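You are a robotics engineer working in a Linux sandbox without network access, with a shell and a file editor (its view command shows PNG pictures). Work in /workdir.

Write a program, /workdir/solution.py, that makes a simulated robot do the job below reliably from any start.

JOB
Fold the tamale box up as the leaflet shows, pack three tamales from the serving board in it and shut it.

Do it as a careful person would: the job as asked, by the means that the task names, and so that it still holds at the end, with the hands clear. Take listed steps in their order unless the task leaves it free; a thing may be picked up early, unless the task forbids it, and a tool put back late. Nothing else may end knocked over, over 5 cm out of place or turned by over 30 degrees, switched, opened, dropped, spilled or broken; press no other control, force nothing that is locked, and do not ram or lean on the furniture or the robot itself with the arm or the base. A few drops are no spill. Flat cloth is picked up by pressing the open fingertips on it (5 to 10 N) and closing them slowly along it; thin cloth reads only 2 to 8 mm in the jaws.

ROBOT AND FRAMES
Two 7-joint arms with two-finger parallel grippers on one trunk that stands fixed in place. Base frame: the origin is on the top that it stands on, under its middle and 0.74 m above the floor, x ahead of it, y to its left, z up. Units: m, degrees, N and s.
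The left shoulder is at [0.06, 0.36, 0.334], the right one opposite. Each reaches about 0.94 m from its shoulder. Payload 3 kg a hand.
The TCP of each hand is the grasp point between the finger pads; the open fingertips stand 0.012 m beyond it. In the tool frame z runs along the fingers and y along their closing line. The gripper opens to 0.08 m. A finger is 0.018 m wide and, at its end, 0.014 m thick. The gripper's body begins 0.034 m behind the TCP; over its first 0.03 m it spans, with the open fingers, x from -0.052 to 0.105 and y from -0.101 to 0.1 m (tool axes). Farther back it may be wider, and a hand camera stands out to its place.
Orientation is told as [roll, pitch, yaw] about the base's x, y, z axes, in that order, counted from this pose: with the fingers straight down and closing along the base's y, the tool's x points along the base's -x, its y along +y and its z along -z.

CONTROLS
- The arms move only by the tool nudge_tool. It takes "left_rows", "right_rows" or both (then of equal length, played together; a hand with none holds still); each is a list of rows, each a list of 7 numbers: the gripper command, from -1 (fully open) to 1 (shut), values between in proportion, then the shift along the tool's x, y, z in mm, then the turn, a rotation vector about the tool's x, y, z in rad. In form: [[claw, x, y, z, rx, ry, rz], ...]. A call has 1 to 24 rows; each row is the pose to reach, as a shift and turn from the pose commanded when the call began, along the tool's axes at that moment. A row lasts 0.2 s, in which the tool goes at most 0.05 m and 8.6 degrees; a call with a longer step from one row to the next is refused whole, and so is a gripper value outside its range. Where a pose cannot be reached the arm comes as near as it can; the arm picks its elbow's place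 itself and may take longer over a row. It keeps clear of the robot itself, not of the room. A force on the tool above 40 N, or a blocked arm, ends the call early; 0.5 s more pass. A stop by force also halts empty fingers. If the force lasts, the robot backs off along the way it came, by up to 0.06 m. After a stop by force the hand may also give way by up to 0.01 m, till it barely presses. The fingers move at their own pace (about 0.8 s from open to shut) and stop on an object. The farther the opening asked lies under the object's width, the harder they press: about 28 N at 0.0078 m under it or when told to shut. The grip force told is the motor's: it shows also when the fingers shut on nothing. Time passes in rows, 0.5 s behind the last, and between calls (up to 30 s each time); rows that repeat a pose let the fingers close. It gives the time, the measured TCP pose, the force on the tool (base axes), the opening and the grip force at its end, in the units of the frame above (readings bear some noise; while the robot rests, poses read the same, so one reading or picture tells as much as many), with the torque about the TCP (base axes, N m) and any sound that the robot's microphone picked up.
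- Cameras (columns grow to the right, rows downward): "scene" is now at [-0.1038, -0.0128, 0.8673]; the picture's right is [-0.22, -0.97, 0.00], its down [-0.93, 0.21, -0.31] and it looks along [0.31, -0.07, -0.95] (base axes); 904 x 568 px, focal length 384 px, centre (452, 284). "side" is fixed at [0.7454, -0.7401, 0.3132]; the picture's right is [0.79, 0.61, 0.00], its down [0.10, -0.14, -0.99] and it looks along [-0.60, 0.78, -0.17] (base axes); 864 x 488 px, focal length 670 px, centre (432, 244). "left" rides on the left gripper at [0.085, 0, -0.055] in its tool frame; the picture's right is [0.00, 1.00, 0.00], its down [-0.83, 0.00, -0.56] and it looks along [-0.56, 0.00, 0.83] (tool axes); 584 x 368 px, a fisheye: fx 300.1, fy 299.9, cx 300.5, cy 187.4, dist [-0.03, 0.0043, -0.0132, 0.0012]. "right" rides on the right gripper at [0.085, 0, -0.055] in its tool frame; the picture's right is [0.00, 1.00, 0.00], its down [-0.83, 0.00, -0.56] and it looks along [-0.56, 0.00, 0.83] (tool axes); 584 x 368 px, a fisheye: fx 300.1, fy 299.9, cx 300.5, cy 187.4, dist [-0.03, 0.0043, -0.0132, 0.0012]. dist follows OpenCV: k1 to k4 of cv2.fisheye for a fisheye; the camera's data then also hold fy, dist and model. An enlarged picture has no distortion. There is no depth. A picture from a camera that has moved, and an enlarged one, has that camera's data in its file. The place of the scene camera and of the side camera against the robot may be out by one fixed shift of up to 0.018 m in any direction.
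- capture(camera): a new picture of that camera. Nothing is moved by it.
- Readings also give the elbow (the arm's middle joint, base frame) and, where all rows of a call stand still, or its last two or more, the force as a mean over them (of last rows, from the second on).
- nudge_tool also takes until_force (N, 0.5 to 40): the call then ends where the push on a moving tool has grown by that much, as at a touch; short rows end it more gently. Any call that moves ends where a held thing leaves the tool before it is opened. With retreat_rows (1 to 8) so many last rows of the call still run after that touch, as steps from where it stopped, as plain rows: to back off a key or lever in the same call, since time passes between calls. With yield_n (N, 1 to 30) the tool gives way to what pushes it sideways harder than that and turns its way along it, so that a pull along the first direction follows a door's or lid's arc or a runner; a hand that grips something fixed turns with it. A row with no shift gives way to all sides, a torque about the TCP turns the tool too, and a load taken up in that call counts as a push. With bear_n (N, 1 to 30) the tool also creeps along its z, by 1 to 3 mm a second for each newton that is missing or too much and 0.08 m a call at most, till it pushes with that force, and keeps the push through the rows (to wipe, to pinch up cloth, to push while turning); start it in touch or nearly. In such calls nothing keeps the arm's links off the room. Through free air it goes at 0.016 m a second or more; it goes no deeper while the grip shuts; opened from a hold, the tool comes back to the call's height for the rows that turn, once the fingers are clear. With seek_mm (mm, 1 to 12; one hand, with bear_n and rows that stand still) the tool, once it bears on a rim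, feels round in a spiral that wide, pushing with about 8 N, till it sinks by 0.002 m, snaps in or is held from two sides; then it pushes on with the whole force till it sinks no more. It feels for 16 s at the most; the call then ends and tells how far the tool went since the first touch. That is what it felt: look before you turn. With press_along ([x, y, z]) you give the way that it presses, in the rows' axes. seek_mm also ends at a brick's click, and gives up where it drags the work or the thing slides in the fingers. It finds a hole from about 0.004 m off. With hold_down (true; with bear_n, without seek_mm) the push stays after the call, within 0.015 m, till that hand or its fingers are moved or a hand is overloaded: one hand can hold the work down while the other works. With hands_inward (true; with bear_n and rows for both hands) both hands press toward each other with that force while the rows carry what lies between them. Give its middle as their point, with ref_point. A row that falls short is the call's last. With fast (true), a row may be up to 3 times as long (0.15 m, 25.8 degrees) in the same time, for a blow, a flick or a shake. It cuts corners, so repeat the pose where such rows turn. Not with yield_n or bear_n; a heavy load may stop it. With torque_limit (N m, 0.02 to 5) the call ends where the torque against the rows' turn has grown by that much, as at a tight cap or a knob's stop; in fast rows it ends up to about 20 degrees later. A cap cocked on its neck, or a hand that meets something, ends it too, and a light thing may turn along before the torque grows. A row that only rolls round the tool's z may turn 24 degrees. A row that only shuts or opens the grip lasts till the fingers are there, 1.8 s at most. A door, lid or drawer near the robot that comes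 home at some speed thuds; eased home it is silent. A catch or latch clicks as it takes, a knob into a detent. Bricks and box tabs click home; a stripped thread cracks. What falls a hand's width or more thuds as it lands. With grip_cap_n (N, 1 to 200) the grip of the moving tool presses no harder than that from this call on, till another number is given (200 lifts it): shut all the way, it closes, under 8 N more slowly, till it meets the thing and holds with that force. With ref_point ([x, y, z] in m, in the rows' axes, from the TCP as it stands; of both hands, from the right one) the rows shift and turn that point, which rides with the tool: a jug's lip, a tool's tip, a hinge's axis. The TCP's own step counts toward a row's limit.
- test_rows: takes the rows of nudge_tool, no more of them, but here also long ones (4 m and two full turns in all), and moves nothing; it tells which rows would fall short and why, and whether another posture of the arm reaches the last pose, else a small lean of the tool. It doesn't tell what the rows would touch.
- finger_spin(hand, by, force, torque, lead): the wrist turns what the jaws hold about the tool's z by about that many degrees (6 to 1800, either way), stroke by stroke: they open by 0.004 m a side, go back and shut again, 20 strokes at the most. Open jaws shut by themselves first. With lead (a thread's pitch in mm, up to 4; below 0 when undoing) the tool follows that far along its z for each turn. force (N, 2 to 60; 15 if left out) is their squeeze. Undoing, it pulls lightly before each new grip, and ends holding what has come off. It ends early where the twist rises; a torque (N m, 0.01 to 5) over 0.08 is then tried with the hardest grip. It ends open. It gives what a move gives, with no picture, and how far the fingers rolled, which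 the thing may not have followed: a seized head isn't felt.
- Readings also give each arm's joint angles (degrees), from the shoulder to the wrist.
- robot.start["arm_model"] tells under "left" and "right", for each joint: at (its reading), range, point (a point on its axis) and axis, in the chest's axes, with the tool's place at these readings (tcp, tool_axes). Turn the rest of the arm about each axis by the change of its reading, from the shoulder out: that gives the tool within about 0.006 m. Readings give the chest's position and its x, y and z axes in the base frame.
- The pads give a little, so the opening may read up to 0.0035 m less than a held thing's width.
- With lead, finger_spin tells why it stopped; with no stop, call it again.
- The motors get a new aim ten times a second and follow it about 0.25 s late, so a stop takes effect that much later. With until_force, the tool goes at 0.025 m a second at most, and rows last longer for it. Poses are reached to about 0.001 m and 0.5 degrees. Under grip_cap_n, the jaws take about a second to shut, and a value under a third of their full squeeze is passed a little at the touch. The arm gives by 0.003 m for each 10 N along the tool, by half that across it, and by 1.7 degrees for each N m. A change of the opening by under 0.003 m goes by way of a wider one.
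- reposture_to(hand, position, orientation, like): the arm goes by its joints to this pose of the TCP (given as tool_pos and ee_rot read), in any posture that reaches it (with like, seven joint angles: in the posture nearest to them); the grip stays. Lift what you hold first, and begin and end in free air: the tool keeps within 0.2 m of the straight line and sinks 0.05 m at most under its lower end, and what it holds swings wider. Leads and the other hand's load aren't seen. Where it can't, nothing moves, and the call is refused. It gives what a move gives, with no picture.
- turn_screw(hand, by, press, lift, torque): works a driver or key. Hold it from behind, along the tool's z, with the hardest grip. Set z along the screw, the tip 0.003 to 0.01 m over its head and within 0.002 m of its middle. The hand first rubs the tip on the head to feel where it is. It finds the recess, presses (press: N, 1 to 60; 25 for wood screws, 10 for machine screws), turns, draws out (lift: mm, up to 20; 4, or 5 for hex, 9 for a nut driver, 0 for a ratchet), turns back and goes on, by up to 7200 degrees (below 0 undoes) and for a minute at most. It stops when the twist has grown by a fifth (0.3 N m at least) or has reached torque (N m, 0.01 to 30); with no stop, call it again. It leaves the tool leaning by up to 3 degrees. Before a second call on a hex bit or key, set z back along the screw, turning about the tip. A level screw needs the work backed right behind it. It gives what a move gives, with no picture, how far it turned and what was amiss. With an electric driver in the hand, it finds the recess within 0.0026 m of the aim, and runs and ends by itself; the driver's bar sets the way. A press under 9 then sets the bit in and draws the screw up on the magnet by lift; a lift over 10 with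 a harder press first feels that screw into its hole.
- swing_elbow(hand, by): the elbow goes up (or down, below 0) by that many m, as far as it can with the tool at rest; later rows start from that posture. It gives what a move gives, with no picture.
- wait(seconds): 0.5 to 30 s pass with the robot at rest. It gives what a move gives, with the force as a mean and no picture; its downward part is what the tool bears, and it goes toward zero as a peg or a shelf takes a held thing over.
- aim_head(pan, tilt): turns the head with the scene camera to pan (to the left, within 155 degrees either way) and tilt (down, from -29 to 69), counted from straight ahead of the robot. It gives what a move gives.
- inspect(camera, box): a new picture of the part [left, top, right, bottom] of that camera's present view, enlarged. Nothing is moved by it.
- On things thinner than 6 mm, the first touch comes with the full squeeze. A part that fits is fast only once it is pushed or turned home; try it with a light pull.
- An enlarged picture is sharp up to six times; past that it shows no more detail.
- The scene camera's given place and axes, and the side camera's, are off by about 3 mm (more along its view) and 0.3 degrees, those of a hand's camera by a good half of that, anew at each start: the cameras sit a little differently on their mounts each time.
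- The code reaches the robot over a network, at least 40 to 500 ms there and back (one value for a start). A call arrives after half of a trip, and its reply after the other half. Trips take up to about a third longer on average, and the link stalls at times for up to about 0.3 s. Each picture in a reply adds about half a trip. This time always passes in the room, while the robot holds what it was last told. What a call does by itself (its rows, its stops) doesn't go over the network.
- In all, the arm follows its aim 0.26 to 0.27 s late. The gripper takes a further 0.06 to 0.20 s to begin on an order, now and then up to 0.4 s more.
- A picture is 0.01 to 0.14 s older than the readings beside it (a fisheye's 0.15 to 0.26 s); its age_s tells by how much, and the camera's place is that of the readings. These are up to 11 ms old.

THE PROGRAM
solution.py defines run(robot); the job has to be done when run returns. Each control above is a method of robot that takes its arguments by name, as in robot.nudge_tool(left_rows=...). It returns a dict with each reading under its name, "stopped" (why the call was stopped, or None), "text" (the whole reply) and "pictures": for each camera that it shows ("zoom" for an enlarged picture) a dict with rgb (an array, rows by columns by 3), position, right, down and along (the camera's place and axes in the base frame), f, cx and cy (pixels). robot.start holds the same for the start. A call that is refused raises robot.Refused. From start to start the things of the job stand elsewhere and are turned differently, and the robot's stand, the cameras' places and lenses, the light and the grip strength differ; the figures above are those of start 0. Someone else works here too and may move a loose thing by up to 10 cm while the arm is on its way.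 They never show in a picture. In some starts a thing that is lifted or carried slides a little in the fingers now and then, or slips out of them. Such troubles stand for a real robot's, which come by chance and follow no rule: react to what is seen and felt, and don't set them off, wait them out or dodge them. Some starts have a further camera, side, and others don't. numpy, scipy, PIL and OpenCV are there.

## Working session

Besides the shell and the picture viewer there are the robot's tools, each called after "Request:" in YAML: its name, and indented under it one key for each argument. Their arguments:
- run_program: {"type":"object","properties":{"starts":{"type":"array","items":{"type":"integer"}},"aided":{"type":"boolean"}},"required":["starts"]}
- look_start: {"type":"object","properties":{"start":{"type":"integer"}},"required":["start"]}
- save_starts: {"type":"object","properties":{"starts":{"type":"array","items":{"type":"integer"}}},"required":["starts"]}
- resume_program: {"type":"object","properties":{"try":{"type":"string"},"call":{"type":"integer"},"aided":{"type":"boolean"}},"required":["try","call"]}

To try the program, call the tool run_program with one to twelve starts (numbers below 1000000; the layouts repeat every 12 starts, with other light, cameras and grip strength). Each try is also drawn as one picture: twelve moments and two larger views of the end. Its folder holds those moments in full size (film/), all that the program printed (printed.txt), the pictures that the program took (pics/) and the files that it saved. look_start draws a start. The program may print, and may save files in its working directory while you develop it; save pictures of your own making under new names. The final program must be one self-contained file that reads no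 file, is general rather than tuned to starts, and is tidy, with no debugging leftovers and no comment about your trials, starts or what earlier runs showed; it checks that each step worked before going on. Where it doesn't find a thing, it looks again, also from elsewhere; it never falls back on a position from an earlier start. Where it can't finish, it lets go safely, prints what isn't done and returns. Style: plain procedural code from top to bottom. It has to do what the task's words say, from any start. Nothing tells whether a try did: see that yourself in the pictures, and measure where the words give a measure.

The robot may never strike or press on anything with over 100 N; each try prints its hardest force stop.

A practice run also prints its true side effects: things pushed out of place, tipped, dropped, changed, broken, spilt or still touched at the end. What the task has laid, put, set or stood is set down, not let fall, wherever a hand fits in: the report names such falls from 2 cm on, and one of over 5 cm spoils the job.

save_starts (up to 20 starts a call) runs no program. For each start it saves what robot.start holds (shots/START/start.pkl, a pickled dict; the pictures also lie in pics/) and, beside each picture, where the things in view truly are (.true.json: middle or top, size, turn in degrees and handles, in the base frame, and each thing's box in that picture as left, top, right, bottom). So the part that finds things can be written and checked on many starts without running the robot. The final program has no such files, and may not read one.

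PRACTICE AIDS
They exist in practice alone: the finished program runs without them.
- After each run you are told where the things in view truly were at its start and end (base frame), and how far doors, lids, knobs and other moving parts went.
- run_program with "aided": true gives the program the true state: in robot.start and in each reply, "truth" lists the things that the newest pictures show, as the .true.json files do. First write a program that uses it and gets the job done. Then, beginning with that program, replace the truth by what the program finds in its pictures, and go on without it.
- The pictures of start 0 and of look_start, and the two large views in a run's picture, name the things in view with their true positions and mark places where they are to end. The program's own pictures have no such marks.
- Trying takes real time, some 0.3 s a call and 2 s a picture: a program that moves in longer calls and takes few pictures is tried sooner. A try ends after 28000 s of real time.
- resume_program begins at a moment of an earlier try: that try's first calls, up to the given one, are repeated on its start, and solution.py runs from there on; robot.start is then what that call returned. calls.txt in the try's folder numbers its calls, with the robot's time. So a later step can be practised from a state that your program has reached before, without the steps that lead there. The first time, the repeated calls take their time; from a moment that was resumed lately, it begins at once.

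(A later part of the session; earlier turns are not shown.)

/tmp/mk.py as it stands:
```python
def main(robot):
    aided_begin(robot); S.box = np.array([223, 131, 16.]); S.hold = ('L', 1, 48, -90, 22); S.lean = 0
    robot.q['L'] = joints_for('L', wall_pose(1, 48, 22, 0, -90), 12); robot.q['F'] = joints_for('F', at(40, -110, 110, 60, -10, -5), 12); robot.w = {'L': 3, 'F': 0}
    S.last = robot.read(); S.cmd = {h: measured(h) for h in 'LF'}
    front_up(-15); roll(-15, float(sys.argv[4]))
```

```bash
cd /workdir; cat p/c_track.py p/d_handle.py
```

```text
# ---------------------------------------------------------------- keeping track of the box

def measure(views, guess, creases=(), off=15, **spread):
    """The box near a guess with the named creases at the angles seen, and the share of its outline confirmed."""
    def refined(box, *free):
        return fit(views, box, dict(x=5, y=5, yaw=2, **spread, **dict.fromkeys(free, 3)), spans=(6, 3, 2, 2))

    box = fit(views, guess, dict(x=off, y=off, yaw=off / 3, **spread), spans=(off - 1, 0.6 * off, 5, 3))[0]
    for crease in creases:
        found = [refined(choice, crease) for choice in (box, scan(views, box, **{crease: np.arange(-20, 131, 3)}))]
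        kept, scanned = (share + evidence(views, choice, crease) / 200 for choice, share in found)
        box = found[int(scanned > kept + 0.01)][0]
    return refined(box, *creases)


def confirmed(views, box):
    """The share of a box's outline that the views confirm."""
    return fit(views, box, dict(x=0.5), spans=(3,))[1]


def find_box(views, creases=(), reach=120, turn=30):
    """As measure, searching round about in the first view if the box is not plainly where it was."""
    def near(guess):
        return measure(views, guess, creases, **(dict(floor=6) if guess['floor'] else {}))

    guesses, bend = [S.box], S.box['back'] - S.box['floor']
    if 'lid' in creases:
        guesses = [{**S.box, 'back': back, 'lid': lid} for back, lid in LID_STATES]
    elif 15 < bend < 60:
        guesses = [{**S.box, 'floor': 0, 'back': bend}, {**S.box, 'floor': -bend, 'back': 0}]
    found = [near(guess) for guess in guesses]
    if max(share for _, share in found) < 0.7:
        found += [near(search(views[0], guess, reach, turn)) for guess in guesses]
    return max(found, key=lambda result: result[1])


def follow_slip(*creases):
    """Measures the held box, and how it now lies in the fingers."""
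    if S.box['up'] < 20:
        box = measure([close_look(), look('F')], S.box, creases, 4)[0]
        return S.box.update({crease: box[crease] for crease in creases})
    views, hold, wanted = [close_look(), look('L'), look('F')], S.hold, box_pose()
    guesses = [{**S.box, 'up': S.box['up'] - drop, 'pitch': S.box['pitch'] - droop}
               for drop, droop in ((0, 0), (10, 6), (10, -6), (20, 12), (26, 0))]
    found = [measure(views, guess, creases, up=10, pitch=8) for guess in guesses]
    box, share = max(found, key=lambda result: result[1])
    if share < 0.3:
        raise Trouble('the box does not lie in the fingers as it should')
    S.box.update({crease: box[crease] for crease in creases})
    if abs(box['pitch'] - S.box['pitch']) > 3.5 or abs(box['up'] - S.box['up']) > 6:
        hold['lean_y'] += box['pitch'] - S.box['pitch']
        S.box = box
        _, hold['y'], height = tip(S.aim[hold['hand']])
        hold['r'] = min(height - 1.5, 52)
        carry(wanted)
    if hold['r'] > 42:
        raise Trouble('the box has slid to the tips of the fingers')


def locate(*creases):
    """Finds the box and the angles of the creases named. If it is not seen, it looks again from elsewhere."""
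    if S.hold:
        return follow_slip(*creases)
    box, share = find_box([close_look()], creases)
    if share < 0.5:
        clear_hands()
        box, share = find_box([look('S')], creases, 220, 45)
        box, share = measure([close_look(box_frame(box)[1])], box, creases)
    if share < 0.5:
        move(F=[pose(300, -60, 330, 90)], settle=1)
        box, share = find_box([look('F'), look('S')], creases, 220, 45)
        aside('F')
    if share < 0.4:
        raise Unfinished('the box is not to be seen')
    S.box = box


def has_moved(hand):
    """Looks once more from a hand that is about to touch the box, and notes the new place if it has moved."""
    views = [close_look(), look(hand)]
    box, share = find_box(views)
    if share < max(0.5, confirmed(views, S.box) + 0.2) or is_near(box['x'], box['y'], box['yaw'], 4, 2.5):
        return False
    S.box = box
    return True


def confirm_place(hand):
    if has_moved(hand):
        raise Trouble('the box is no longer where it was')


def is_near(x, y, yaw, distance, angle):
    return np.hypot(S.box['x'] - x, S.box['y'] - y) < distance and abs(S.box['yaw'] - yaw) < angle


def find_blank():
    """Finds the flat blank with the scene camera, and sets the work frame by the way that it lies."""
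    for pan in (None, 30, -30):
        if pan:
            S.last = S.robot.aim_head(pan=pan, tilt=69)
        set_mirror(1)
        S.scene = look('S')
        box = search(S.scene, {**dict.fromkeys((*POSE, *PANELS), 0.0), 'x': 200}, 280, 180)
        if abs(box['yaw']) > 90:
            set_mirror(-1)
            S.scene = make_view('S', S.scene.data)
            box.update(y=-box['y'], yaw=(360 - box['yaw']) % 360 - 180)
        S.box = box
        S.box, share = measure([close_look()], box)
        if share > 0.5:
            return
    raise Unfinished('the blank is not to be seen')


def look_around():
    """Views of the table from the scene camera and from four places of the hands."""
    views = [close_look(), look('L')]
    for goal in (pose(300, -150, 320, 90), pose(330, 20, 320, 170)):
        move(F=[goal], settle=1)
        views.append(look('F'))
    move(F=[pose(330, -260, 300, 30)])
    move(L=[pose(360, 60, 340, -170)], settle=1)
    views.append(look('L'))
    move(L=[pose(470, 380, 340, -60)], settle=1)
    return views


def calibrate(views):
    """Learns from views of the blank how the cameras sit. It tells whether all views agree."""
    seen = find_box(views[:1])[0]
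    box = fit(views[1:], seen, dict(x=30, y=30, yaw=5), spans=(25, 18, 12, 8, 5, 3))[0]
    S.seats['S'][:2] += [box['x'] - seen['x'], box['y'] - seen['y']]
    correct(views[0])
    S.box = fit(views, box, dict(x=20, y=20, yaw=5), spans=(6, 4, 3, 2, 2, 2), cameras='SLF')[0]
    return all(confirmed([view], S.box) > 0.5 for view in (views[0], views[3], views[4]))


def push_leaflet(x, y, yaw, distance):
    def finger(ahead, z):
        p, R = pose(ahead, 0, z, 0, -20)
        return rot(Z, yaw) @ p + [x, y, 0], rot(Z, yaw) @ R, OPEN

    move(F=[pose(300, 40, 260, 60), finger(-30, 110), finger(-20, 18)], step=25, settle=1)
    move(F=[finger(distance - 1, 18)], step=4, settle=2)
    move(F=[finger(distance - 25, 22), finger(distance - 40, 110), pose(300, 40, 240, 20)], step=25)
    move(F=[pose(330, -260, 300, 30)])


def survey():
    """Finds the blank, calibrates the cameras on it, and pushes the leaflet back a little if it is in the way."""
    move(**{hand: [(np.r_[S.aim[hand][0][:2], 345], S.aim[hand][1])] for hand in 'LF'})
    move(L=[pose(470, 380, 340, -60)], F=[pose(470, -380, 340, 60)], settle=1)
    find_blank()
    first = None
    for _ in range(5):
        S.seats = {camera: np.zeros(6) for camera in 'SLF'}
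        views = look_around()
        if not calibrate(views):
            continue
        leaflet = find_leaflet(views[:4])
        if not leaflet:
            break
        x, y, yaw = leaflet
        first = first or x
        foot = min(x - (end - y) * np.tan(np.radians(yaw)) for end in (60, 260))
        distance = min(41 - (x - first), 372 - foot)
        if distance < 12:
            break
        push_leaflet(x, y, yaw, distance)
    else:
        raise Unfinished('the views of the table do not agree')
    move(L=[pose(330, 20, 300, -20), pose(280, 0, 130, -20)])
    go('L', pose(280, 20, 130, -20, 10), 25)
    aside('L')
    move(F=[pose(250, -60, 200, 20), pose(170, 70, 100, 20)])
    go('F', pose(170, 70, 100, 20), 20)
    locate()


# ---------------------------------------------------------------- ways of handling the card

def slide_blank(x, y, yaw):
    """Drags the flat blank to a place under F's open fingertips."""
    for _ in range(7):
        if is_near(x, y, yaw, 9, 11):
            return
        shift = 1.1 * np.array([x - S.box['x'], y - S.box['y'], 0])
        shift *= min(1, 70 / np.linalg.norm(shift))
        turn = np.clip(2.5 * (yaw - S.box['yaw']), -25, 25)
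        B, origin = box_frame(S.box)
        wish = (B.T @ ([170, 80, 0] - shift / 2 - origin))[:2]
        spots = np.clip(wish, [-100, -65], [100, 65]), np.clip(wish, [-50, -125], [50, 200])
        spot = B @ [*min(spots, key=lambda p: np.linalg.norm(p - wish)), 0] + origin

        def hand(t, z):
            return (*pose(*(spot + t * shift + z * Z), 20 + (t - 0.5) * turn), OPEN)

        move(F=[shifted(S.aim['F'], z=5), hand(0, 75)], step=25, settle=1)
        if has_moved('F'):
            continue
        move(F=[hand(0, 13)], step=25, settle=2)
        move(F=[hand(0, 0)], step=2.5, settle=3)
        move(F=[hand(t, 0) for t in shares(4)], step=4.5, turn=3, settle=2)
        place((*(origin + shift / 1.1)[:2], S.box['yaw'] + turn / 4))
        lift('F', 75)
        locate()
    raise Trouble('the blank does not slide to its place')


def rest_on(hand, x, y, *angles, via=()):
    """Sets a hand's fingertips on the card, to hold it down."""
    confirm_place(hand)
    move_one(hand, [*via, against([x, y, 12], [Z], *angles)], step=12 if via else 25, settle=2)
    move_one(hand, [against([x, y, 2], [Z], *angles)], step=2.5, settle=1)


def bear(hand, newtons):
    """Presses down with a hand."""
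    for _ in range(3):
        miss = newtons - force(hand)[2]
        if abs(miss) < 3:
            return
        move_one(hand, [shifted(S.aim[hand], z=-np.clip(miss / 3, -3, 7.5))], step=2.5, settle=3)


def skim_table(hand, beside):
    """Feels for the table beside the card. It returns the height at which the fingertips just clear it."""
    move_one(hand, [beside(12)], step=18, settle=1)
    move_one(hand, [beside(3)], step=3, settle=2)
    offset = (tip(measured(hand)) - tip(beside(3)))[2]
    move_one(hand, [beside(-0.6 - offset)], step=0.6, settle=2, may_stop=True)
    return (0.7 if force(hand)[2] > 1.5 else 0.2) - min(offset, 1) / 2


def raise_panel(hand, name, y, width, first, last, push, upright, over=None, slack=0):
    """Raises a side wall or wing while the other hand holds the card down.

    The fingertips push on its edge and lift it by friction, then get under it and push it up to the angle
    upright, and from there down to the angle over. The hand's angles go from first to last on the way.
    """
    hinge = np.array([PANELS[name][1][0], y, 0])
    out = X * np.sign(hinge[0])

    def edge(distance, z):
        angles = first + np.subtract(last, first) * np.clip(1 - distance / (width - 6), 0, 1)
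        return against(hinge + distance * out + z * Z, [out, Z], *angles)

    def on_face(angle, r=width - 15):
        c, n = cs(angle)
        return against(hinge + out * (r * c + 1.5 * n) + Z * (1.5 + r * n - 1.5 * c), [n * out - c * Z], *last)

    low = skim_table(hand, lambda z: edge(width + 5, z))
    bear('F' if hand == 'L' else 'L', 23)
    if S.box[name] < 20:
        aim = width - push / 3
        move_one(hand, [edge(width + 5, low)] * 2 + [edge(aim, low)], step=1, settle=3)
        for _ in range(3):
            miss = push - out @ force(hand)
            if miss < 1.5:
                break
            aim -= min(miss / 2.2, 4)
            move_one(hand, [edge(aim, low)], step=1.2, settle=2)
        slid = np.clip(out @ (tip(measured(hand)) - tip(edge(width, 0))) + 0.5, -7, 7)
        place(box_pose() + [*(rot(Z, S.box['yaw']) @ out * slid)[:2], 0, 0, 0])
        aim -= slid
        move_one(hand, [edge(aim - width * (1 - cs(a)[0]) - a / 18, low + (width - 4) * cs(a)[1])
                        for a in range(3, 58, 3)], settle=1)
        move_one(hand, [edge(0.9 * width, 0.85 * width), edge(width + 3, 0.55 * width)], step=6)
    move_one(hand, [edge(width + 3, 6)], step=6, settle=1)
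    path = [edge(0.88 * width, 7), edge(0.72 * width, 0.385 * width), edge(0.5 * width, 0.52 * width)]
    move_one(hand, path + [edge(0.55 * width / np.tan(np.radians(a)), 0.55 * width) for a in (75, upright)],
             step=4, settle=2)
    if over:
        move_one(hand, [on_face(128 + (over - 128) * t, width - 15 + slack * t) for t in np.linspace(0, 1, 5)],
                 step=2.5, settle=2)
        if slack:
            move_one(hand, [shifted(S.aim[hand], z=-4)], step=1.5, settle=2)
        path = [on_face(a) for a in (140, 120, 100, 80, 65)] + [edge(0.5 * width, width + 25)]
    else:
        path = [edge(0.2 * width, 0.62 * width), edge(0.75 * width, width), edge(0.8 * width, width + 25)]
    move_one(hand, path, step=8, settle=1)


def on_wall(hold, out=0, **changes):
    """The pose of a hold on the far wall: y along it, r up it, and leaning inward with it by lean."""
    h = SimpleNamespace(**{**hold, **changes})
    c, n = cs(h.lean)
    p, R = pose(86.5 + out - h.r * n, h.y, 1.5 + h.r * c, -90 if h.hand == 'L' else 90, -h.lean, h.lean_y)
    B, origin = (values[0] for values in frames(S.box))
    return B @ p + origin, B @ R


def pinch(hand, y, r, lean, lean_y, elbow, out=0, width=50, enter=None, hover=(0, 0)):
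    """Takes the far wall between the fingers, coming down on it at enter and moving along it to y."""
    enter = enter or y
    hold = dict(hand=hand, thing='box', y=y, r=r, lean=lean, lean_y=lean_y, enter=enter)

    def closing(gap):
        """The jaws stand a slanting wall up as they close, and the hand rises with it."""
        slant = min(max(90 + lean - S.box['far'], 0), np.degrees(np.arcsin(np.clip((gap - 3) / (52 - r), 0, 1))))
        return (*shifted(on_wall(hold, out * gap / width), z=r * (cs(lean - slant)[0] - cs(lean)[0])), claw(gap))

    grip(hand, claw(width))
    go(hand, shifted(on_wall(hold, out, y=enter, r=80, lean_y=lean_y - 8), *hover), elbow)
    confirm_place(hand)
    move_one(hand, [on_wall(hold, out, y=enter, r=70, lean_y=lean_y - 4),
                    on_wall(hold, out, y=enter, r=r + 8, lean_y=lean_y - 4), closing(width)], step=14, settle=1)
    move_one(hand, [closing(gap) for gap in np.linspace(width, 24, 4)[1:]], settle=2)
    move_one(hand, [closing(gap) for gap in range(20, -1, -4)], settle=4)
    for _ in range(3):
        if opening(hand) > 4.5 and force(hand)[2] > 4:
            hold['r'] += 3
            move_one(hand, [on_wall(hold)], settle=3)
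    if not 1.2 < opening(hand) < 7.5:
        raise Trouble('the far wall is not between the fingers')
    S.hold = hold
    S.box['far'] = 90 + lean


def carry(goal, lean=None, partner=None, count=6, **options):
    """Takes the held box to a pose and its far wall to a lean. Partner gives L's pose for each share of the way."""
    hold, start = S.hold, box_pose()
    goal, leans = np.array([*goal, 0, 0][:5]), (hold['lean'], hold['lean'] if lean is None else lean)
    paths = {'L': [], 'F': []}
    for t in shares(count):
        place(start + t * (goal - start))
        hold['lean'] = leans[0] + t * (leans[1] - leans[0])
        paths[hold['hand']].append(on_wall(hold))
        if partner:
            paths['L'].append(partner(t))
    S.box['far'] = 90 + hold['lean']
    move(**paths, step=10, turn=3 if partner else 4, settle=2, **options)


def above(x, y, yaw):
    """A pose over a place that F can reach, so high that the box clears the board even if it slides in the fingers."""
    return max(x, 210), y, yaw, OVER_BOARD


def hoist():
    carry(above(*box_pose()[:3]))
    follow_slip()


def set_down(x, y, yaw):
    """Carries the held box level and clear of the board to a place, and lowers it."""
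    carry((*box_pose()[:3], OVER_BOARD))
    carry(above(x, y, yaw))
    carry((x, y, yaw))


def release():
    """Lets the far wall go and takes the hand aside."""
    hold, S.hold = S.hold, None
    move_one(hold['hand'], [(*on_wall(hold, 10 * t), claw(60 * t)) for t in shares(4)], settle=2)
    way_out = dict(y=hold['enter'], lean_y=hold['lean_y'] - (hold['y'] - hold['enter']) / 20)
    move_one(hold['hand'], [on_wall(hold, 10, r=r, **way_out) for r in (40, 85)], step=15)
    aside(hold['hand'])


def level_tray():
    """Tips the held tray back onto its floor, if it rests on its lid."""
    path = []
    if S.box['floor']:
        for change in np.diff(np.linspace(0, S.box['floor'], 7)):
            S.box.update(floor=S.box['floor'] - change, back=S.box['back'] - change)
            path.append(on_wall(S.hold))
        S.box['floor'] = 0
        move_one(S.hold['hand'], path, step=10, turn=4, settle=2)


def move_tray(x, y, yaw):
    """Takes the tray to a place by its far wall. It is lifted where the board is in the way."""
    if not S.hold:
        if S.box['y'] > 30:
            pinch('L', 0, 30, 0, S.box['floor'], 20)
        else:
            if S.box['floor']:
                go('L', pose(*FARTHER_ASIDE), 30)
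            pinch('F', -45, 24, 0, -4, 45, hover=(15, 15))
        level_tray()
        if S.box['y'] < -55:
            hoist()
    if S.box['up']:
        set_down(x, y, yaw)
    else:
        carry((x, y, yaw))
    release()
    clear_hands()
    locate()


def bring_tray(x, y, yaw):
    """Moves the tray, unless it stands level at that place."""
    if S.hold or S.box['floor'] or not is_near(x, y, yaw, 10, 4):
        move_tray(x, y, yaw)


def press_lid(hand, x, y, angles, elbow):
    """Presses the lid flat with a hand's fingertips. With its back wall raised, that tips the tray up."""
    arc = [against([x, 74 + (y - 74) * c, 12 + (y - 74) * n], [Z], *angles) for c, n in map(cs, (45, 30, 15))]
    go(hand, arc[0], elbow)
    rest_on(hand, x, y, *angles, via=arc)
    S.box.update(floor=S.box['floor'] - S.box['back'], back=0)


def fold_back_ear(hand, wall, width, clearance, first, last, elbow):
    """Sweeps a back ear round its crease with a finger that pushes low down, till the ear lies against its wall.

    The hand's angles go from first to last on the way.
    """
    side = 1 if wall == 'far' else -1

    def post(a, height=19, gap=0):
        c, n = cs(S.box[wall] - max(0, a - 90) / 8)
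        up, inward = np.array([side * c, 0, n]), np.array([-side * n, 0, c])
        c, n = cs(a)
        along, face = c * Y + n * inward, n * Y - c * inward
        p, R = against([side * 86.5, 71, 1.5] + height * up + 40 * along + (1.5 + gap) * face, [face],
                       *(first + np.subtract(last, first) * np.clip(a / 90 - 0.5, 0, 1)))
        return np.maximum(p - width / 2 * R[:, 1], [-np.inf, -np.inf, 23]), R

    start = 0 if S.box[f'{wall}_back_ear'] < 25 else 45
    grip(hand, claw(width))
    go(hand, post(start, 90, clearance), elbow)
    move_one(hand, [post(start, 22, clearance)], step=15)
    move_one(hand, [post(a) for a in np.linspace(start, 171, 11)], step=6, settle=2)
    move_one(hand, [post(a) for a in (155, 130, 105, 80)] + [post(65, 40), post(50, 88)], step=14)


def fold_front_ear(side, start, angles, elbow):
    """Sweeps a front ear round its crease with the pad of one of F's open fingers."""
    def post(x, y, z):
        p, R = at(side * x, -y, z, *angles)
        return p + side * 27 * R[:, 1], R

    def arc(a):
        radius = min(42, 57 - a / 8)
        return post(86.5 - radius * cs(a)[1], 71 + radius * cs(a)[0], 18 + min(a, 90) / 5)

    grip('F', claw(40))
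    go('F', post(start, 108, 90), elbow)
    move(F=[post(start, 108, 90), post(start, 108, 14)], step=15)
    move(F=[arc(a) for a in range(0, 61, 15)], step=6)
    move(F=[arc(a) for a in np.linspace(75, 112, 7)], step=7, settle=2)
    move(F=[arc(a) for a in (93, 74, 55, 37)] + [shifted(arc(27), z=65)], step=14)


def withdraw(hand):
    """Opens a hand that is at the work a little, draws it back along its fingers and lifts it."""
    p, R = S.aim[hand] = measured(hand)
    if np.linalg.norm(placed(frames(S.box)) - p, axis=1).min() < 70 or p[2] < 70:
        grip(hand, min(S.grip[hand], claw(opening(hand) + 12)), may_stop=True)
        move_one(hand, [(p - 60 * R[:, 2], R)], step=8, may_stop=True)
    p, R = S.aim[hand]
    if p[2] < 130:
        move_one(hand, [(np.r_[p[:2], 130], R)], step=15, may_stop=True)


def clear_hands():
    """Takes both hands from the work to their places aside."""
    away = [hand for hand in 'LF' if np.linalg.norm(S.aim[hand][0] - pose(*ASIDE[hand])[0]) > 5]
    for hand in away:
        with suppress(Trouble):
            withdraw(hand)
    for hand in away:
        if hand == 'F' and S.aim[hand][0][1] > 40:
            go('F', pose(220, 10, 130, 50, 5), 35)
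        aside(hand)


def lay_tamale(height):
    """Lowers the held tamale till it rests on something, and lets it go."""
    p, R = S.aim['L']
    for _ in range(3):
        move(L=[(np.r_[p[:2], height + 12], R)], step=5, settle=2, until_force=8)
        if not S.last['stopped'] or force('L')[2] > 2:
            break
    S.hold = None
    grip('L', claw(41), 3)


def follow_hand():
    """Notes where the held box is by where the hand is, for a move may have ended half way."""
    (p, R), (q, Q) = measured(S.hold['hand']), on_wall(S.hold)
    B, origin = box_frame(S.box)
    x, y, up = p + R @ Q.T @ (origin - q)
    yaw, pitch, _ = Rotation.from_matrix(R @ Q.T @ B).as_euler('ZXY', degrees=True)
    place((x, y, yaw, up, pitch) if up > 10 else (x, y, yaw))


def let_go():
    """Sets down what is held and takes the hands away, as far as that can be done."""
    for _ in range(3):
        try:
            if S.hold and S.hold['thing'] == 'tamale':
                lay_tamale(8)
            if S.hold:
                other = 'F' if S.hold['hand'] == 'L' else 'L'
                withdraw(other)
                aside(other)
                follow_hand()
                if S.box['up']:
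                    set_down(*LIFTING_PLACE)
                elif S.box['y'] > 80:
                    carry((205, 130, 8))
                release()
            return clear_hands()
        except Trouble as trouble:
            print(f'While letting go: {trouble}.')
        finally:
            if not S.hold:
                place(box_pose()[:3])
```

```bash
cd /workdir; cat p/z_spy.py; cat lg.sh dg.sh v/ed.py; ls runs/101_start144
```

```text
# ================================================================ PRACTICE WRAPPER (not part of the final program)
import pickle, sys, time, copy, traceback
exec(open('/workdir/v/truth.py').read())
W = SimpleNamespace(truth={}, T=None, looks=[], states=[], seen={}, say=print, step='survey', notes=[])
RESUME = None
def log(*a): open('log.txt', 'a').write(' '.join(map(str, a)) + '\n')
def print(*a): log('PRINT', *a); W.say(f"[{S.last['t']:.0f}]", *a)
class Spy:
    def __init__(s, robot): s.r = robot; s.Refused = robot.Refused; s.start = {'arm_model': pickle.load(open('/workdir/shots/0/start.pkl', 'rb'))['arm_model'], **robot.start}; s.note(robot.start)
    def note(s, r):
        tr = r.get('truth')
        if not tr: return
        W.fresh = {t['name'] for t in tr}
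        for t in tr: W.truth[t['name']] = t
        W.tam = [t for t in tr if t['name'] == 'tamale']
    def __getattr__(s, name):
        def call(**kw):
            try: r = getattr(s.r, name)(**kw)
            except s.Refused as e: log('   REFUSED', name, str(e)[:120]); raise
            s.note(r)
            if r.get('stopped') and 'as much as was asked' not in r['stopped']: log('   STOP', r['stopped'][8:110])
            for k in r:
                if 'out of reach' in k: log('   SHORT', k[:5], str(r[k])[:120])
            if r.get('heard'): log('   HEARD', r['heard'][:60])
            return r
        return call
def true_box(exact=False):
    return truth_of([t for t in W.truth.values() if not exact or t['name'] in W.fresh or t['name'] == 'tamale box'], S.mirror, truth_of(W.truth.values(), S.mirror, exact=False), exact) if 'tamale box' in W.truth else None
def short(k): return k.replace('near', 'N').replace('far', 'F').replace('_front_ear', 'fe').replace('_back_ear', 'be').replace('_wing', 'w')
def state():
    T = true_box()
    if not T: return ''
    out = [f'{short(k)}={T[k]:.0f}' for k in PANELS if abs(T[k]) > 1.5 and (abs(T[k] - W.seen.get(k, 0)) > 1.5)]
    W.seen.update({k: T[k] for k in PANELS if abs(T[k] - W.seen.get(k, 0)) > 1.5})
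    for k in ('box leaflet', 'serving board'):
        if k in W.truth:
            c = 1000 * np.array(W.truth[k]['centre'])
            if np.abs(c - W.seen.setdefault(k, c)).max() > 1.5: out.append(f'MOVED {k} {r1(c - W.seen[k])}'); W.seen[k] = c
    for t in getattr(W, 'tam', []):
        c = 1000 * np.array(t['centre']) * [1, S.mirror, 1]; old = W.seen.setdefault('tams', [])
        if c[2] < 30 and c[1] < -125 and not any(np.abs(c - o).max() < 3 for o in old): old.append(c); out.append('TAM ' + i3(c))
    return ' '.join(out) + f" box={T['x']:.0f},{T['y']:.0f},{T['yaw']:.0f}" + (f" up={T['up']:.0f}" if T['up'] > 2 else '') + (f" tilt={T['tilt']}" if T['tilt'] else '')
def caller():
    f = sys._getframe(2)
    while f.f_code.co_name in ('move_one', 'grip', 'move', 'go', 'aside', 'lift', 'carry', 'spied_move', 'spied_go'): f = f.f_back
    return f'{f.f_code.co_name}:{f.f_lineno}'
def i3(v): return ','.join(f'{x:.0f}' for x in v)
_move, _go, _make_view, _locate, _has_moved, _measure, _find_tamales, _find_leaflet, _achieve, _run, _calibrate = move, go, make_view, locate, has_moved, measure, find_tamales, find_leaflet, achieve, run, calibrate
def spied_move(**kw):
    tag = caller()
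    try: _move(**kw)
    finally: log(f"{tag} t={S.last['t']:.0f}", *[f"{h}={i3(tip(measured(h)))} f={i3(force(h))} w={opening(h):.1f}" for h in 'LF' if kw.get(h)], '|', state())
def spied_go(hand, goal, elbow):
    tag = caller(); like = joints_for(hand, goal, elbow)
    try: _go(hand, goal, elbow)
    finally:
        q = np.array(reading(hand, 'joint angles'))
        log(f"{tag} t={S.last['t']:.0f} go {hand}", f'POSTURE {i3(like)} is {i3(q)}' if np.abs(q - like).max() > 15 else '', '|', state())
move, go = spied_move, spied_go
def make_view(camera, data):
    W.looks.append(dict(tag=W.step, pics={camera: {**data, 'rgb': cv2.imencode('.png', data['rgb'])[1]}}, truth=list(W.truth.values()), tam=getattr(W, 'tam', []), m=S.mirror, box=dict(S.box), seats=copy.deepcopy(S.seats), t=S.last['t'], hold=copy.copy(S.hold),
                        q={h: np.array(reading(h, 'joint angles')) for h in 'LF'}, tool={h: measured(h) for h in 'LF'}, w={h: opening(h) for h in 'LF'}))
    return _make_view(camera, data)
def versus(box, creases=()):
    T = true_box(True)
    if not T: return 'at ' + r1([box[k] for k in POSE]) + ' ' + ' '.join(f'{short(k)}={box[k]:.0f}' for k in creases)
    if box['floor']:
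        R, t = frames(box); c = R[0] @ [0, 0, 1.5] + t[0]
        return f"tipped={-box['floor']:.0f}({T['tilt']}) back={box['back']:.0f} err " + r1([c[0] - T['x'], c[1] - T['y'], box['yaw'] - T['yaw'], c[2] - 1.5 - T['up']]) + ' ' + ' '.join(f'{short(k)}={box[k]:.0f}({T[k]:.0f})' for k in creases)
    return 'err ' + r1([box[k] - T[k] for k in POSE[:5 if S.hold else 3]]) + ' ' + ' '.join(f'{short(k)}={box[k]:.0f}({T[k]:.0f})' for k in creases)
def measure(views, guess, creases=(), off=15, **spread):
    t = time.process_time(); box, share = _measure(views, guess, creases, off, **spread)
    log(f"   measure #{len(W.looks) - 1} {''.join(v.camera for v in views)} share={share:.2f}", versus(box, creases), f'cpu={time.process_time() - t:.1f}'); return box, share
def calibrate(views):
    ok = _calibrate(views); log('   calibrate', ok, versus(S.box), r1(S.seats['S'])); return ok
def has_moved(hand):
    r = _has_moved(hand)
    if r: print('(moved)', W.step)
    return r
def find_leaflet(views):
    r = _find_leaflet(views); log('   leaflet', r and r1(r)); return r
def find_tamales(view, *a):
    r = _find_tamales(view, *a); log(f'   tamales #{len(W.looks) - 1}', *map(i3, r), '| true', *[i3([1000 * t['centre'][0], 1000 * S.mirror * t['centre'][1], (S.mirror * t['yaw'] + 90) % 180 - 90, 1000 * t['centre'][2]]) for t in getattr(W, 'tam', [])]); return r
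_fit_tamale = fit_tamale
def fit_tamale(*a):
    r = _fit_tamale(*a); log('   fit', r1(r[0]), round(r[1], 3)); return r
def achieve(what, step, least):
    W.step = what; log('==', what, f"t={S.last['t']}")
    W.states.append((what, S.last['t'], copy.deepcopy({k: v for k, v in vars(S).items() if k not in ('robot', 'last')}))); W.states[-1][2]['scene'] = SimpleNamespace(**{**vars(S.scene), 'light': 0, 'red': 0, 'tint': 0, 'data': {**S.scene.data, 'rgb': np.zeros((*S.scene.data['rgb'].shape[:2], 0))}})
    _achieve(what, step, least)
def run(robot):
    global survey
    if RESUME:
        what, t, saved = [s for s in pickle.load(open(f'/workdir/runs/{RESUME[0]}/states.pkl', 'rb')) if s[0] == RESUME[1]][0]
        del STEPS[:[s[0] for s in STEPS].index(what)]
        if len(RESUME) > 2: del STEPS[RESUME[2]:]
        def survey(): vars(S).update(saved)
    try: _run(Spy(robot))
    except Exception: log(traceback.format_exc()); W.say(traceback.format_exc()[-700:])
    finally:
        pickle.dump(W.looks, open('looks.pkl', 'wb')); pickle.dump(W.states, open('states.pkl', 'wb'))
        W.seen = {}; log('END', state())
#!/bin/bash
# lg.sh RUN 'from' 'to' [lines]
awk "/$2/,/$3/" runs/$1/log.txt | grep -E "^==|=[-0-9]+ box|STOP|SHORT|PRINT|measure|MOVED|REFUSED|POSTURE" | grep -v "held thing" | sed -E 's/ t=[0-9]+//; s/ cpu=.*//; s/ +/ /g; s/-0([, ])/0\1/g' | cut -c1-150 | head -${4:-60}
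#!/bin/bash
# digest of anomalies: dg.sh 085
for d in runs/$1_*; do echo "## $d"; grep -E "^==|PRINT|STOP|SHORT|REFUSED|POSTURE|MOVED|HEARD t|Traceback" $d/log.txt | grep -v "held thing" | sed -E 's/; the commanded.*//; s/reposture_to //; s/\| .*(MOVED [a-z ]*\[[^]]*\]).*/\1/; s/ +/ /g; s/^ SHORT (.....) row [0-9]+ \(row [0-9]+:/SHORT \1/' | awk '/^==/{s=$0;next}{if(s){print s;s=""};print "  " substr($0,1,120)}' | uniq | head -${2:-22}; done
def sub(f,a,b,n=1):
    s=open(f).read(); assert s.count(a)==n,(f,a,s.count(a)); open(f,'w').write(s.replace(a,b))
def between(f,a,b,new):
    s=open(f).read(); i=s.index(a); j=s.index(b,i); open(f,'w').write(s[:i]+new+s[j:])
A,B,C,D,E=('/workdir/p/'+n for n in('a_motion.py','b_vision.py','c_track.py','d_handle.py','e_steps.py'))
calls.txt
film.png
log.txt
printed.txt
solution.py
states.pkl
```

```bash
cd /workdir; ./dg.sh 101 30; ls -la runs/101_start146 runs/100_start106
```

```text
## runs/101_start142
== shut the box t=914.3
  PRINT (moved) shut the box
  PRINT The box is folded, packed with three tamales and shut.
## runs/101_start144
== raise the far wall t=39.5
   STOP in row 3 (right hand): the force on the tool passed its limit at 40 N (the readings are from after the
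   STOP in row 7 (right hand): the force on the tool passed its limit at 40 N (the readings are from after the
   STOP in row 4 (right hand): the force on the tool passed its limit at 40 N (the readings are from after the
   STOP in row 3 (right hand): the force on the tool passed its limit at 40 N (the readings are from after the
== raise the near wall t=161.2
   STOP in row 10 (right hand): the force on the tool passed its limit at 40 N (the readings are from after th
== raise the back wall t=475.3
  PRINT Trying to raise the back wall: the card is not bent far enough.
== fold the near wing t=718.5
   REFUSED it found no way there; nothing moved
== fold the far wing t=814.3
  PRINT Trying to fold the far wing: the card is not bent far enough.
== shut the box t=1055.5
   STOP in row 11 (left hand): the force on the tool passed its limit at 56 N (the readings are from after the
   STOP in row 8 (left hand): the force on the tool passed its limit at 46 N (the readings are from after the 
   STOP in row 8 (left hand): the force on the tool passed its limit at 49 N (the readings are from after the 
   STOP in row 9 (left hand): the force on the tool passed its limit at 54 N (the readings are from after the 
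  PRINT Trying to shut the box: a hand is blocked.
  shut:1582 t=1121 go L POSTURE -100,35,101,181,-37,15,44 is -59,47,96,159,125,-28,-94 | back=24 lid=26 box=219,-36,15
  PRINT (moved) shut the box
  shut:1603 t=1175 go L MOVED serving board [0.0 -4.0 0.0]
  PRINT Trying to shut the box: the card is not bent far enough.
   REFUSED it found no way there; nothing moved
   SHORT left row 7 (row 7: the arm would meet the robot's body; short by 0.022 m and 3.0 degrees)
  shut:1582 t=1229 go L POSTURE -83,34,67,176,-62,12,47 is -104,44,104,174,-41,38,40 | box=245,-44,-2
  PRINT Trying to shut the box: a pose is out of reach.
   REFUSED it found no way there; nothing moved
   SHORT left row 7 (row 7: the arm would meet the robot's body; short by 0.021 m and 3.0 degrees)
  shut:1582 t=1260 go L POSTURE -82,34,67,176,-62,12,47 is -103,42,104,174,-40,37,39 | box=245,-44,-2
## runs/101_start146
  push_leaflet:799 t=42 F=220,13,20 f=-1,0,3 w=80.3 MOVED box leaflet [37.0 -1.0 0.0]
== fold the front ears in t=381.3
  hold_for_front:1271 t=442 L=87,48,24 f=-0,0,1 w=2.9 MOVED box leaflet [3.0 0.0 0.0]
  bear:878 t=444 L=87,48,22 f=0,-0,18 w=2.9 MOVED box leaflet [2.0 1.0 0.0]
== fold the near wing t=711.0
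  fold_near_wing:1432 t=765 go F MOVED box leaflet [2.0 0.0 0.0]
  raise_panel:921 t=786 F=-112,214,38 f=-0,-0,0 w=0.0 MOVED box leaflet [2.0 0.0 0.0]
== shut the box t=1066.5
  PRINT (moved) shut the box
  PRINT The box is folded, packed with three tamales and shut.
## runs/101_start148
  push_leaflet:799 t=38 F=240,76,20 f=-1,0,3 w=80.1 MOVED box leaflet [35.0 -13.0 0.0]
== raise the far wall t=78.8
   STOP in row 3 (left hand): the force on the tool passed its limit at 40 N (the readings are from after the 
   STOP in row 5 (left hand): the force on the tool passed its limit at 40 N (the readings are from after the 
== raise the near wall t=170.9
   STOP in row 6 (left hand): the force on the tool passed its limit at 40 N (the readings are from after the 
== crease the front t=400.1
   STOP in row 20 (left hand): the force on the tool passed its limit at 40 N (the readings are from after the
== raise the front t=423.7
   STOP in row 9 (right hand): the force on the tool passed its limit at 44 N (the readings are from after the
== shut the box t=945.2
  PRINT (moved) shut the box
  PRINT The box is folded, packed with three tamales and shut.
runs/100_start106:
total 1760
drwxr-xr-x   2 agent agent    4096 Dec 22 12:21 .
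drwxr-xr-x 185 agent agent    4096 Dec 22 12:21 ..
-rw-r--r--   1 agent agent   12132 Jan  1  1970 calls.txt
-rw-r--r--   1 agent agent 1629684 Jan  1  1970 film.png
-rw-r--r--   1 agent agent   41705 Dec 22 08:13 log.txt
-rw-r--r--   1 agent agent     291 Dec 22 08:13 printed.txt
-rw-r--r--   1 agent agent   77545 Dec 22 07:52 solution.py
-rw-r--r--   1 agent agent   23049 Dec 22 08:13 states.pkl

runs/101_start146:
total 1776
drwxr-xr-x   2 agent agent    4096 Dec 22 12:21 .
drwxr-xr-x 185 agent agent    4096 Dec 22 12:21 ..
-rw-r--r--   1 agent agent   10657 Jan  1  1970 calls.txt
-rw-r--r--   1 agent agent 1646683 Jan  1  1970 film.png
-rw-r--r--   1 agent agent   35169 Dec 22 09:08 log.txt
-rw-r--r--   1 agent agent      90 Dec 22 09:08 printed.txt
-rw-r--r--   1 agent agent   78315 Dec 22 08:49 solution.py
-rw-r--r--   1 agent agent   23187 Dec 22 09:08 states.pkl
```

```bash
cd /workdir; cat v/mock2.py; cat v/mk.py
```

```text
"""kinematic dry run of the final code with stubbed vision"""
import sys,pickle; sys.path.insert(0,'/workdir/dev')
import mock, numpy as np
from scipy.spatial.transform import Rotation as Rot
def between(a, b, t): return a[0] + (b[0] - a[0]) * t, a[1] @ Rot.from_rotvec(Rot.from_matrix(a[1].T @ b[1]).as_rotvec() * t).as_matrix()
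mock.between=between; mock.DOWN=np.diag([-1.,1,-1])
exec(open('/tmp/final.py').read())
robot=mock.Mock(float(sys.argv[1]) if len(sys.argv)>1 and sys.argv[1].isdigit() else 372); robot.start['arm_model']=pickle.load(open('/workdir/shots/0/start.pkl','rb'))['arm_model']
def caller():
    f = sys._getframe(2)
    while f.f_code.co_name in ('move_one', 'grip', 'move', 'go', 'aside', 'lift', 'carry'): f = f.f_back
    return f'{f.f_code.co_name}:{f.f_lineno}'
_move,_go=move,go
def move(**k):
    MODE[0]=None if sys._getframe(1).f_code.co_name in('carry','level_tray') or sys._getframe(2).f_code.co_name in('carry','level_tray') else 'move'; _move(**k); bad=robot.report()
    if bad: print(caller(),bad)
def go(*a):
    MODE[0]='go'; _go(*a); bad=robot.report()
    if bad: print(caller(),'go',bad)
def find_blank(): place((139,133,6))
look=close_look=lambda *a:None
calibrate=lambda v:True
LEAF=[None,(340,200,0)]
find_leaflet=lambda v:LEAF.pop()
TYP=dict(far=64,near=80,back=28,flap=57,near_front_ear=-18,near_back_ear=-18)
def locate(*a):
    for k in a:
        if k in TYP and not (S.box[k]>55 and 'ear' in k) and not (k=='back' and (S.box['lid']>80 or S.box[k]==10)): S.box[k]=TYP[k]
_release=release
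def release():
    lean=S.hold['lean']; _release()
    if S.box['front']<80: S.box['x']-=12 if S.box['x']>200 else 3
_note=robot.note
def note(hands):
    _note(hands)
    if not hasattr(S,'box'): return
    marks=placed(frames(S.box)); marks=marks[marks[:,2]>8]
    if len(marks) and MODE[0]:
        for h in hands:
            b=mock.parts(h,robot.q[h],robot.w[h])['hand']; b=b if MODE[0]=='go' else b[:20]
            D=np.linalg.norm(b[:,None,:3]-marks[None],axis=2)-b[:,None,3]; d=D.min()
            if d<robot.worst.get(h+'card',(99,))[0]: robot.worst[h+'card']=(d,MODE[0]+str(D.min(1).argmin()))
robot.note=note; MODE=[None]; mock.LIMIT['card']=6
follow_slip=locate
has_moved=lambda h:False
_opening=opening
def opening(h):
    w=_opening(h); return 33.5 if abs(w-24)<.01 else max(w,2.6)
TAM=[({1,-1,0},[]),({1,-1},[(14,-195,5)]),({1},[(155,-195,0)]),(set(),[(235,-195,0)])]
sort_tamales=lambda v:TAM.pop()
fit_tamale=lambda v,x,y,yaw:((x,y,22,yaw,0),.1)
find_tamales=lambda v,x,y,r:[(x,y,0)]
def bear(h,n): move_one(h,[shifted(S.aim[h],z=-3)])
_achieve=achieve
def achieve(what,step,least):
    print('==',what,int(robot.t)); S.clicks=2; _achieve(what,step,least)
    if len(sys.argv)>1 and sys.argv[1]=='letgo': print('  let_go'); let_go()
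run(robot)
"""harness: kinematic run of single steps"""
import sys,pickle; sys.path.insert(0,'/workdir/dev')
import mock, numpy as np
from scipy.spatial.transform import Rotation as Rot
def between(a, b, t): return a[0] + (b[0] - a[0]) * t, a[1] @ Rot.from_rotvec(Rot.from_matrix(a[1].T @ b[1]).as_rotvec() * t).as_matrix()
mock.between=between; mock.DOWN=np.diag([-1.,1,-1]); mock.print=lambda *a:None
SRC=open('/tmp/final.py').read()
def fresh(subs=(),box=(176,-22,-3),**angles):
    src=SRC
    for a,b in subs:
        assert a in src,a
        src=src.replace(a,b)
    g={}; exec(src,g); S=g['S']
    robot=mock.Mock(365); robot.start['arm_model']=pickle.load(open('/workdir/shots/0/start.pkl','rb'))['arm_model']
    S.robot,S.last,S.hold,S.clicks=robot,robot.start,None,2
    S.box=dict.fromkeys((*g['POSE'],*g['PANELS']),0.0); S.box.update(angles); g['place'](box); g['set_mirror'](1)
    g.update(look=lambda *a:None,close_look=lambda *a:None,locate=lambda *a:None,follow_slip=lambda *a:None,has_moved=lambda h:False)
    o=g['opening']; g['opening']=lambda h:33.5 if abs(o(h)-24)<.01 else max(o(h),2.6)
    g['bear']=lambda h,n:None
    g['aside']('L'); g['aside']('F'); robot.report()
    return g,robot
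def worst(robot,keys=None):
    w=robot.worst; robot.worst={}
    return ' '.join(f"{k}={v[0]:.0f}({v[1]})" for k,v in w.items() if v[0]<mock.LIMIT.get(k,mock.LIMIT.get(k[1:]))+8)
```

```bash
cd /workdir; awk '/== raise the far wall/,/== crease the far/' runs/101_start144/log.txt | cut -c1-170 | head -50; echo; awk '/== raise the near wall/,/== fold the far back/' runs/101_start148/log.txt | cut -c1-170 | head -40
```

```text
== raise the far wall t=39.5
slide_blank:853 t=41 F=14,-26,75 f=1,0,0 w=79.8 |  box=153,98,-8
   measure #9 SF share=0.59 err [-1.0 0.5 0.1]  cpu=0.2
   measure #9 SF share=0.59 err [-1.0 0.5 0.1]  cpu=0.1
slide_blank:856 t=44 F=14,-26,12 f=0,0,-0 w=79.8 |  box=153,98,-8
slide_blank:857 t=46 F=14,-26,3 f=1,-2,9 w=79.8 |  box=153,98,-8
   STOP in row 3 (right hand): the force on the tool passed its limit at 40 N (the readings are from after the
   STOP in row 7 (right hand): the force on the tool passed its limit at 40 N (the readings are from after the
slide_blank:858 t=53 F=25,-7,3 f=-2,-2,7 w=79.7 |  box=157,105,-4
slide_blank:860 t=55 F=13,-28,75 f=-0,0,-1 w=79.8 |  box=157,105,-4
   measure #10 S share=0.93 err [-0.9 0.5 0.1]  cpu=0.1
slide_blank:853 t=57 F=11,-30,76 f=1,-0,0 w=79.8 |  box=157,105,-4
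   measure #12 SF share=0.60 err [-1.0 0.5 0.1]  cpu=0.1
   measure #12 SF share=0.60 err [-1.0 0.5 0.1]  cpu=0.1
slide_blank:856 t=60 F=10,-30,13 f=0,0,-0 w=79.8 |  box=157,105,-4
slide_blank:857 t=62 F=10,-30,3 f=0,-3,10 w=79.8 |  box=157,105,-4
slide_blank:858 t=65 F=19,-19,3 f=-2,-3,13 w=79.7 |  box=158,109,-2
slide_blank:860 t=68 F=7,-31,76 f=-0,0,-1 w=79.8 |  box=159,108,-2
   measure #13 S share=0.98 err [-0.9 0.6 0.1]  cpu=0.1
slide_blank:853 t=70 F=10,-31,76 f=-1,-0,-0 w=79.8 |  box=159,108,-2
   measure #15 SF share=0.60 err [-0.9 0.6 0.1]  cpu=0.1
   measure #15 SF share=0.60 err [-0.9 0.6 0.1]  cpu=0.2
slide_blank:856 t=72 F=9,-31,13 f=-0,0,-0 w=79.8 |  box=159,108,-2
slide_blank:857 t=75 F=9,-31,3 f=2,-1,8 w=79.8 |  box=158,108,-2
   STOP in row 4 (right hand): the force on the tool passed its limit at 40 N (the readings are from after the
slide_blank:858 t=79 F=17,-25,3 f=-2,-2,10 w=80.1 |  box=160,109,0
slide_blank:860 t=81 F=6,-31,74 f=0,0,-0 w=80.2 |  box=160,110,0
   measure #16 S share=0.98 err [-0.8 0.4 0.1]  cpu=0.1
raise_far_wall:1175 t=82 F=14,-26,74 f=-0,-0,0 w=80.2 |  box=160,110,0
raise_far_wall:1176 t=84 go F  |  box=160,110,0
   measure #18 SF share=0.77 err [-1.0 0.3 0.1]  cpu=0.1
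rest_on:868 t=86 F=-55,-6,11 f=0,0,-0 w=80.2 |  box=160,110,0
rest_on:869 t=87 F=-55,-5,3 f=-1,-2,6 w=79.6 |  box=160,110,0
raise_far_wall:1178 t=89 L=176,79,270 f=-0,-0,-0 w=0.0 |  box=160,110,0
raise_far_wall:1179 t=91 go L  |  box=160,110,0
skim_table:883 t=93 L=152,4,13 f=0,0,1 w=0.0 |  box=160,110,0
skim_table:884 t=95 L=152,5,3 f=-0,-0,-0 w=0.0 |  box=160,110,0
skim_table:886 t=97 L=152,5,0 f=-3,2,6 w=0.0 |  box=160,110,0
bear:878 t=99 F=-55,-5,3 f=1,-5,20 w=79.7 |  box=160,110,0
raise_panel:911 t=102 L=147,6,1 f=10,1,-1 w=0.0 |  box=158,111,0
raise_panel:917 t=104 L=146,6,1 f=13,2,0 w=0.0 |  box=158,111,0
raise_panel:921 t=109 L=118,5,45 f=9,1,8 w=0.0 | F=61 box=156,111,0
raise_panel:923 t=111 L=151,5,28 f=-1,-0,0 w=0.0 | F=28 box=156,111,0
raise_panel:924 t=112 L=150,6,6 f=1,-0,1 w=0.0 |  box=157,111,0
raise_panel:926 t=117 L=96,6,32 f=4,1,-0 w=0.0 | F=86 box=157,111,0
raise_panel:936 t=120 L=137,5,77 f=-1,-0,1 w=0.0 | F=42 box=157,111,0
raise_far_wall:1181 t=123 go L  |  box=157,111,0
   STOP in row 3 (right hand): the force on the tool passed its limit at 40 N (the readings are from after the
raise_far_wall:1182 t=127 F=-54,-6,86 f=-1,0,0 w=79.9 |  box=159,110,0
raise_far_wall:1183 t=131 go F  |  box=159,110,0

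== raise the near wall t=170.9
raise_near_wall:1200 t=173 F=50,-377,190 f=0,0,-0 w=0.1 |  box=221,133,10
raise_near_wall:1201 t=178 go F  |  box=221,133,10
raise_near_wall:1202 t=179 F=-154,-14,29 f=0,0,0 w=0.1 |  box=221,133,10
raise_near_wall:1203 t=180 L=123,36,270 f=0,0,0 w=35.8 |  box=221,133,10
raise_near_wall:1204 t=182 go L  |  box=221,133,10
   measure #24 SL share=0.94 err [0.2 -0.7 -0.2]  cpu=0.1
rest_on:868 t=184 L=58,-10,12 f=-0,-0,-0 w=35.8 |  box=221,133,10
rest_on:869 t=186 L=58,-10,3 f=-0,-1,4 w=35.9 |  box=221,133,10
skim_table:883 t=187 F=-154,-14,12 f=0,0,0 w=0.1 |  box=221,133,10
skim_table:884 t=189 F=-153,-15,4 f=0,-0,-0 w=0.1 |  box=221,133,10
   STOP in row 6 (left hand): the force on the tool passed its limit at 40 N (the readings are from after the 
skim_table:886 t=191 F=-153,-15,3 f=-0,-0,1 w=0.1 |  box=221,133,10
bear:878 t=193 L=58,-10,3 f=-4,3,30 w=35.6 |  box=221,133,10
bear:878 t=194 L=58,-10,3 f=-0,3,19 w=35.6 |  box=221,133,10
bear:878 t=196 L=58,-10,3 f=0,4,22 w=35.6 |  box=221,133,10
raise_panel:911 t=200 F=-148,-15,3 f=-9,-1,4 w=0.1 | F=63 box=221,133,10
raise_panel:917 t=201 F=-147,-15,3 f=-15,-3,9 w=0.2 |  box=221,133,10
raise_panel:921 t=206 F=-116,-14,42 f=-7,-0,5 w=0.1 | N=65 box=224,133,10
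raise_panel:923 t=208 F=-152,-15,30 f=1,1,0 w=0.1 | N=30 box=224,133,10
raise_panel:924 t=210 F=-152,-15,7 f=-0,1,1 w=0.1 |  box=224,133,10
raise_panel:926 t=215 F=-83,-14,29 f=-4,1,1 w=0.1 | N=113 box=223,133,10
raise_panel:929 t=220 F=-59,-14,23 f=-11,-3,14 w=0.1 | N=149 Nfe=-34 Nbe=-34 box=223,133,10
raise_panel:936 t=224 F=-122,-15,77 f=0,1,0 w=0.1 | N=79 Nfe=-15 Nbe=-15 box=223,133,10
raise_near_wall:1207 t=226 go F  |  box=223,133,10
raise_near_wall:1208 t=229 go F  |  box=223,133,10
raise_near_wall:1209 t=231 L=58,-9,21 f=-0,1,0 w=35.5 |  box=222,133,10
raise_near_wall:1210 t=233 L=66,-35,95 f=-0,-1,0 w=35.5 |  box=222,133,10
raise_near_wall:1211 t=235 go L  |  box=222,133,10
   measure #25 S share=0.96 err [-0.1 0.0 -0.2] N=78(79) Nfe=-16(-15) Nbe=-15(-15) cpu=1.0
== fold the far back ear in t=235.1
```

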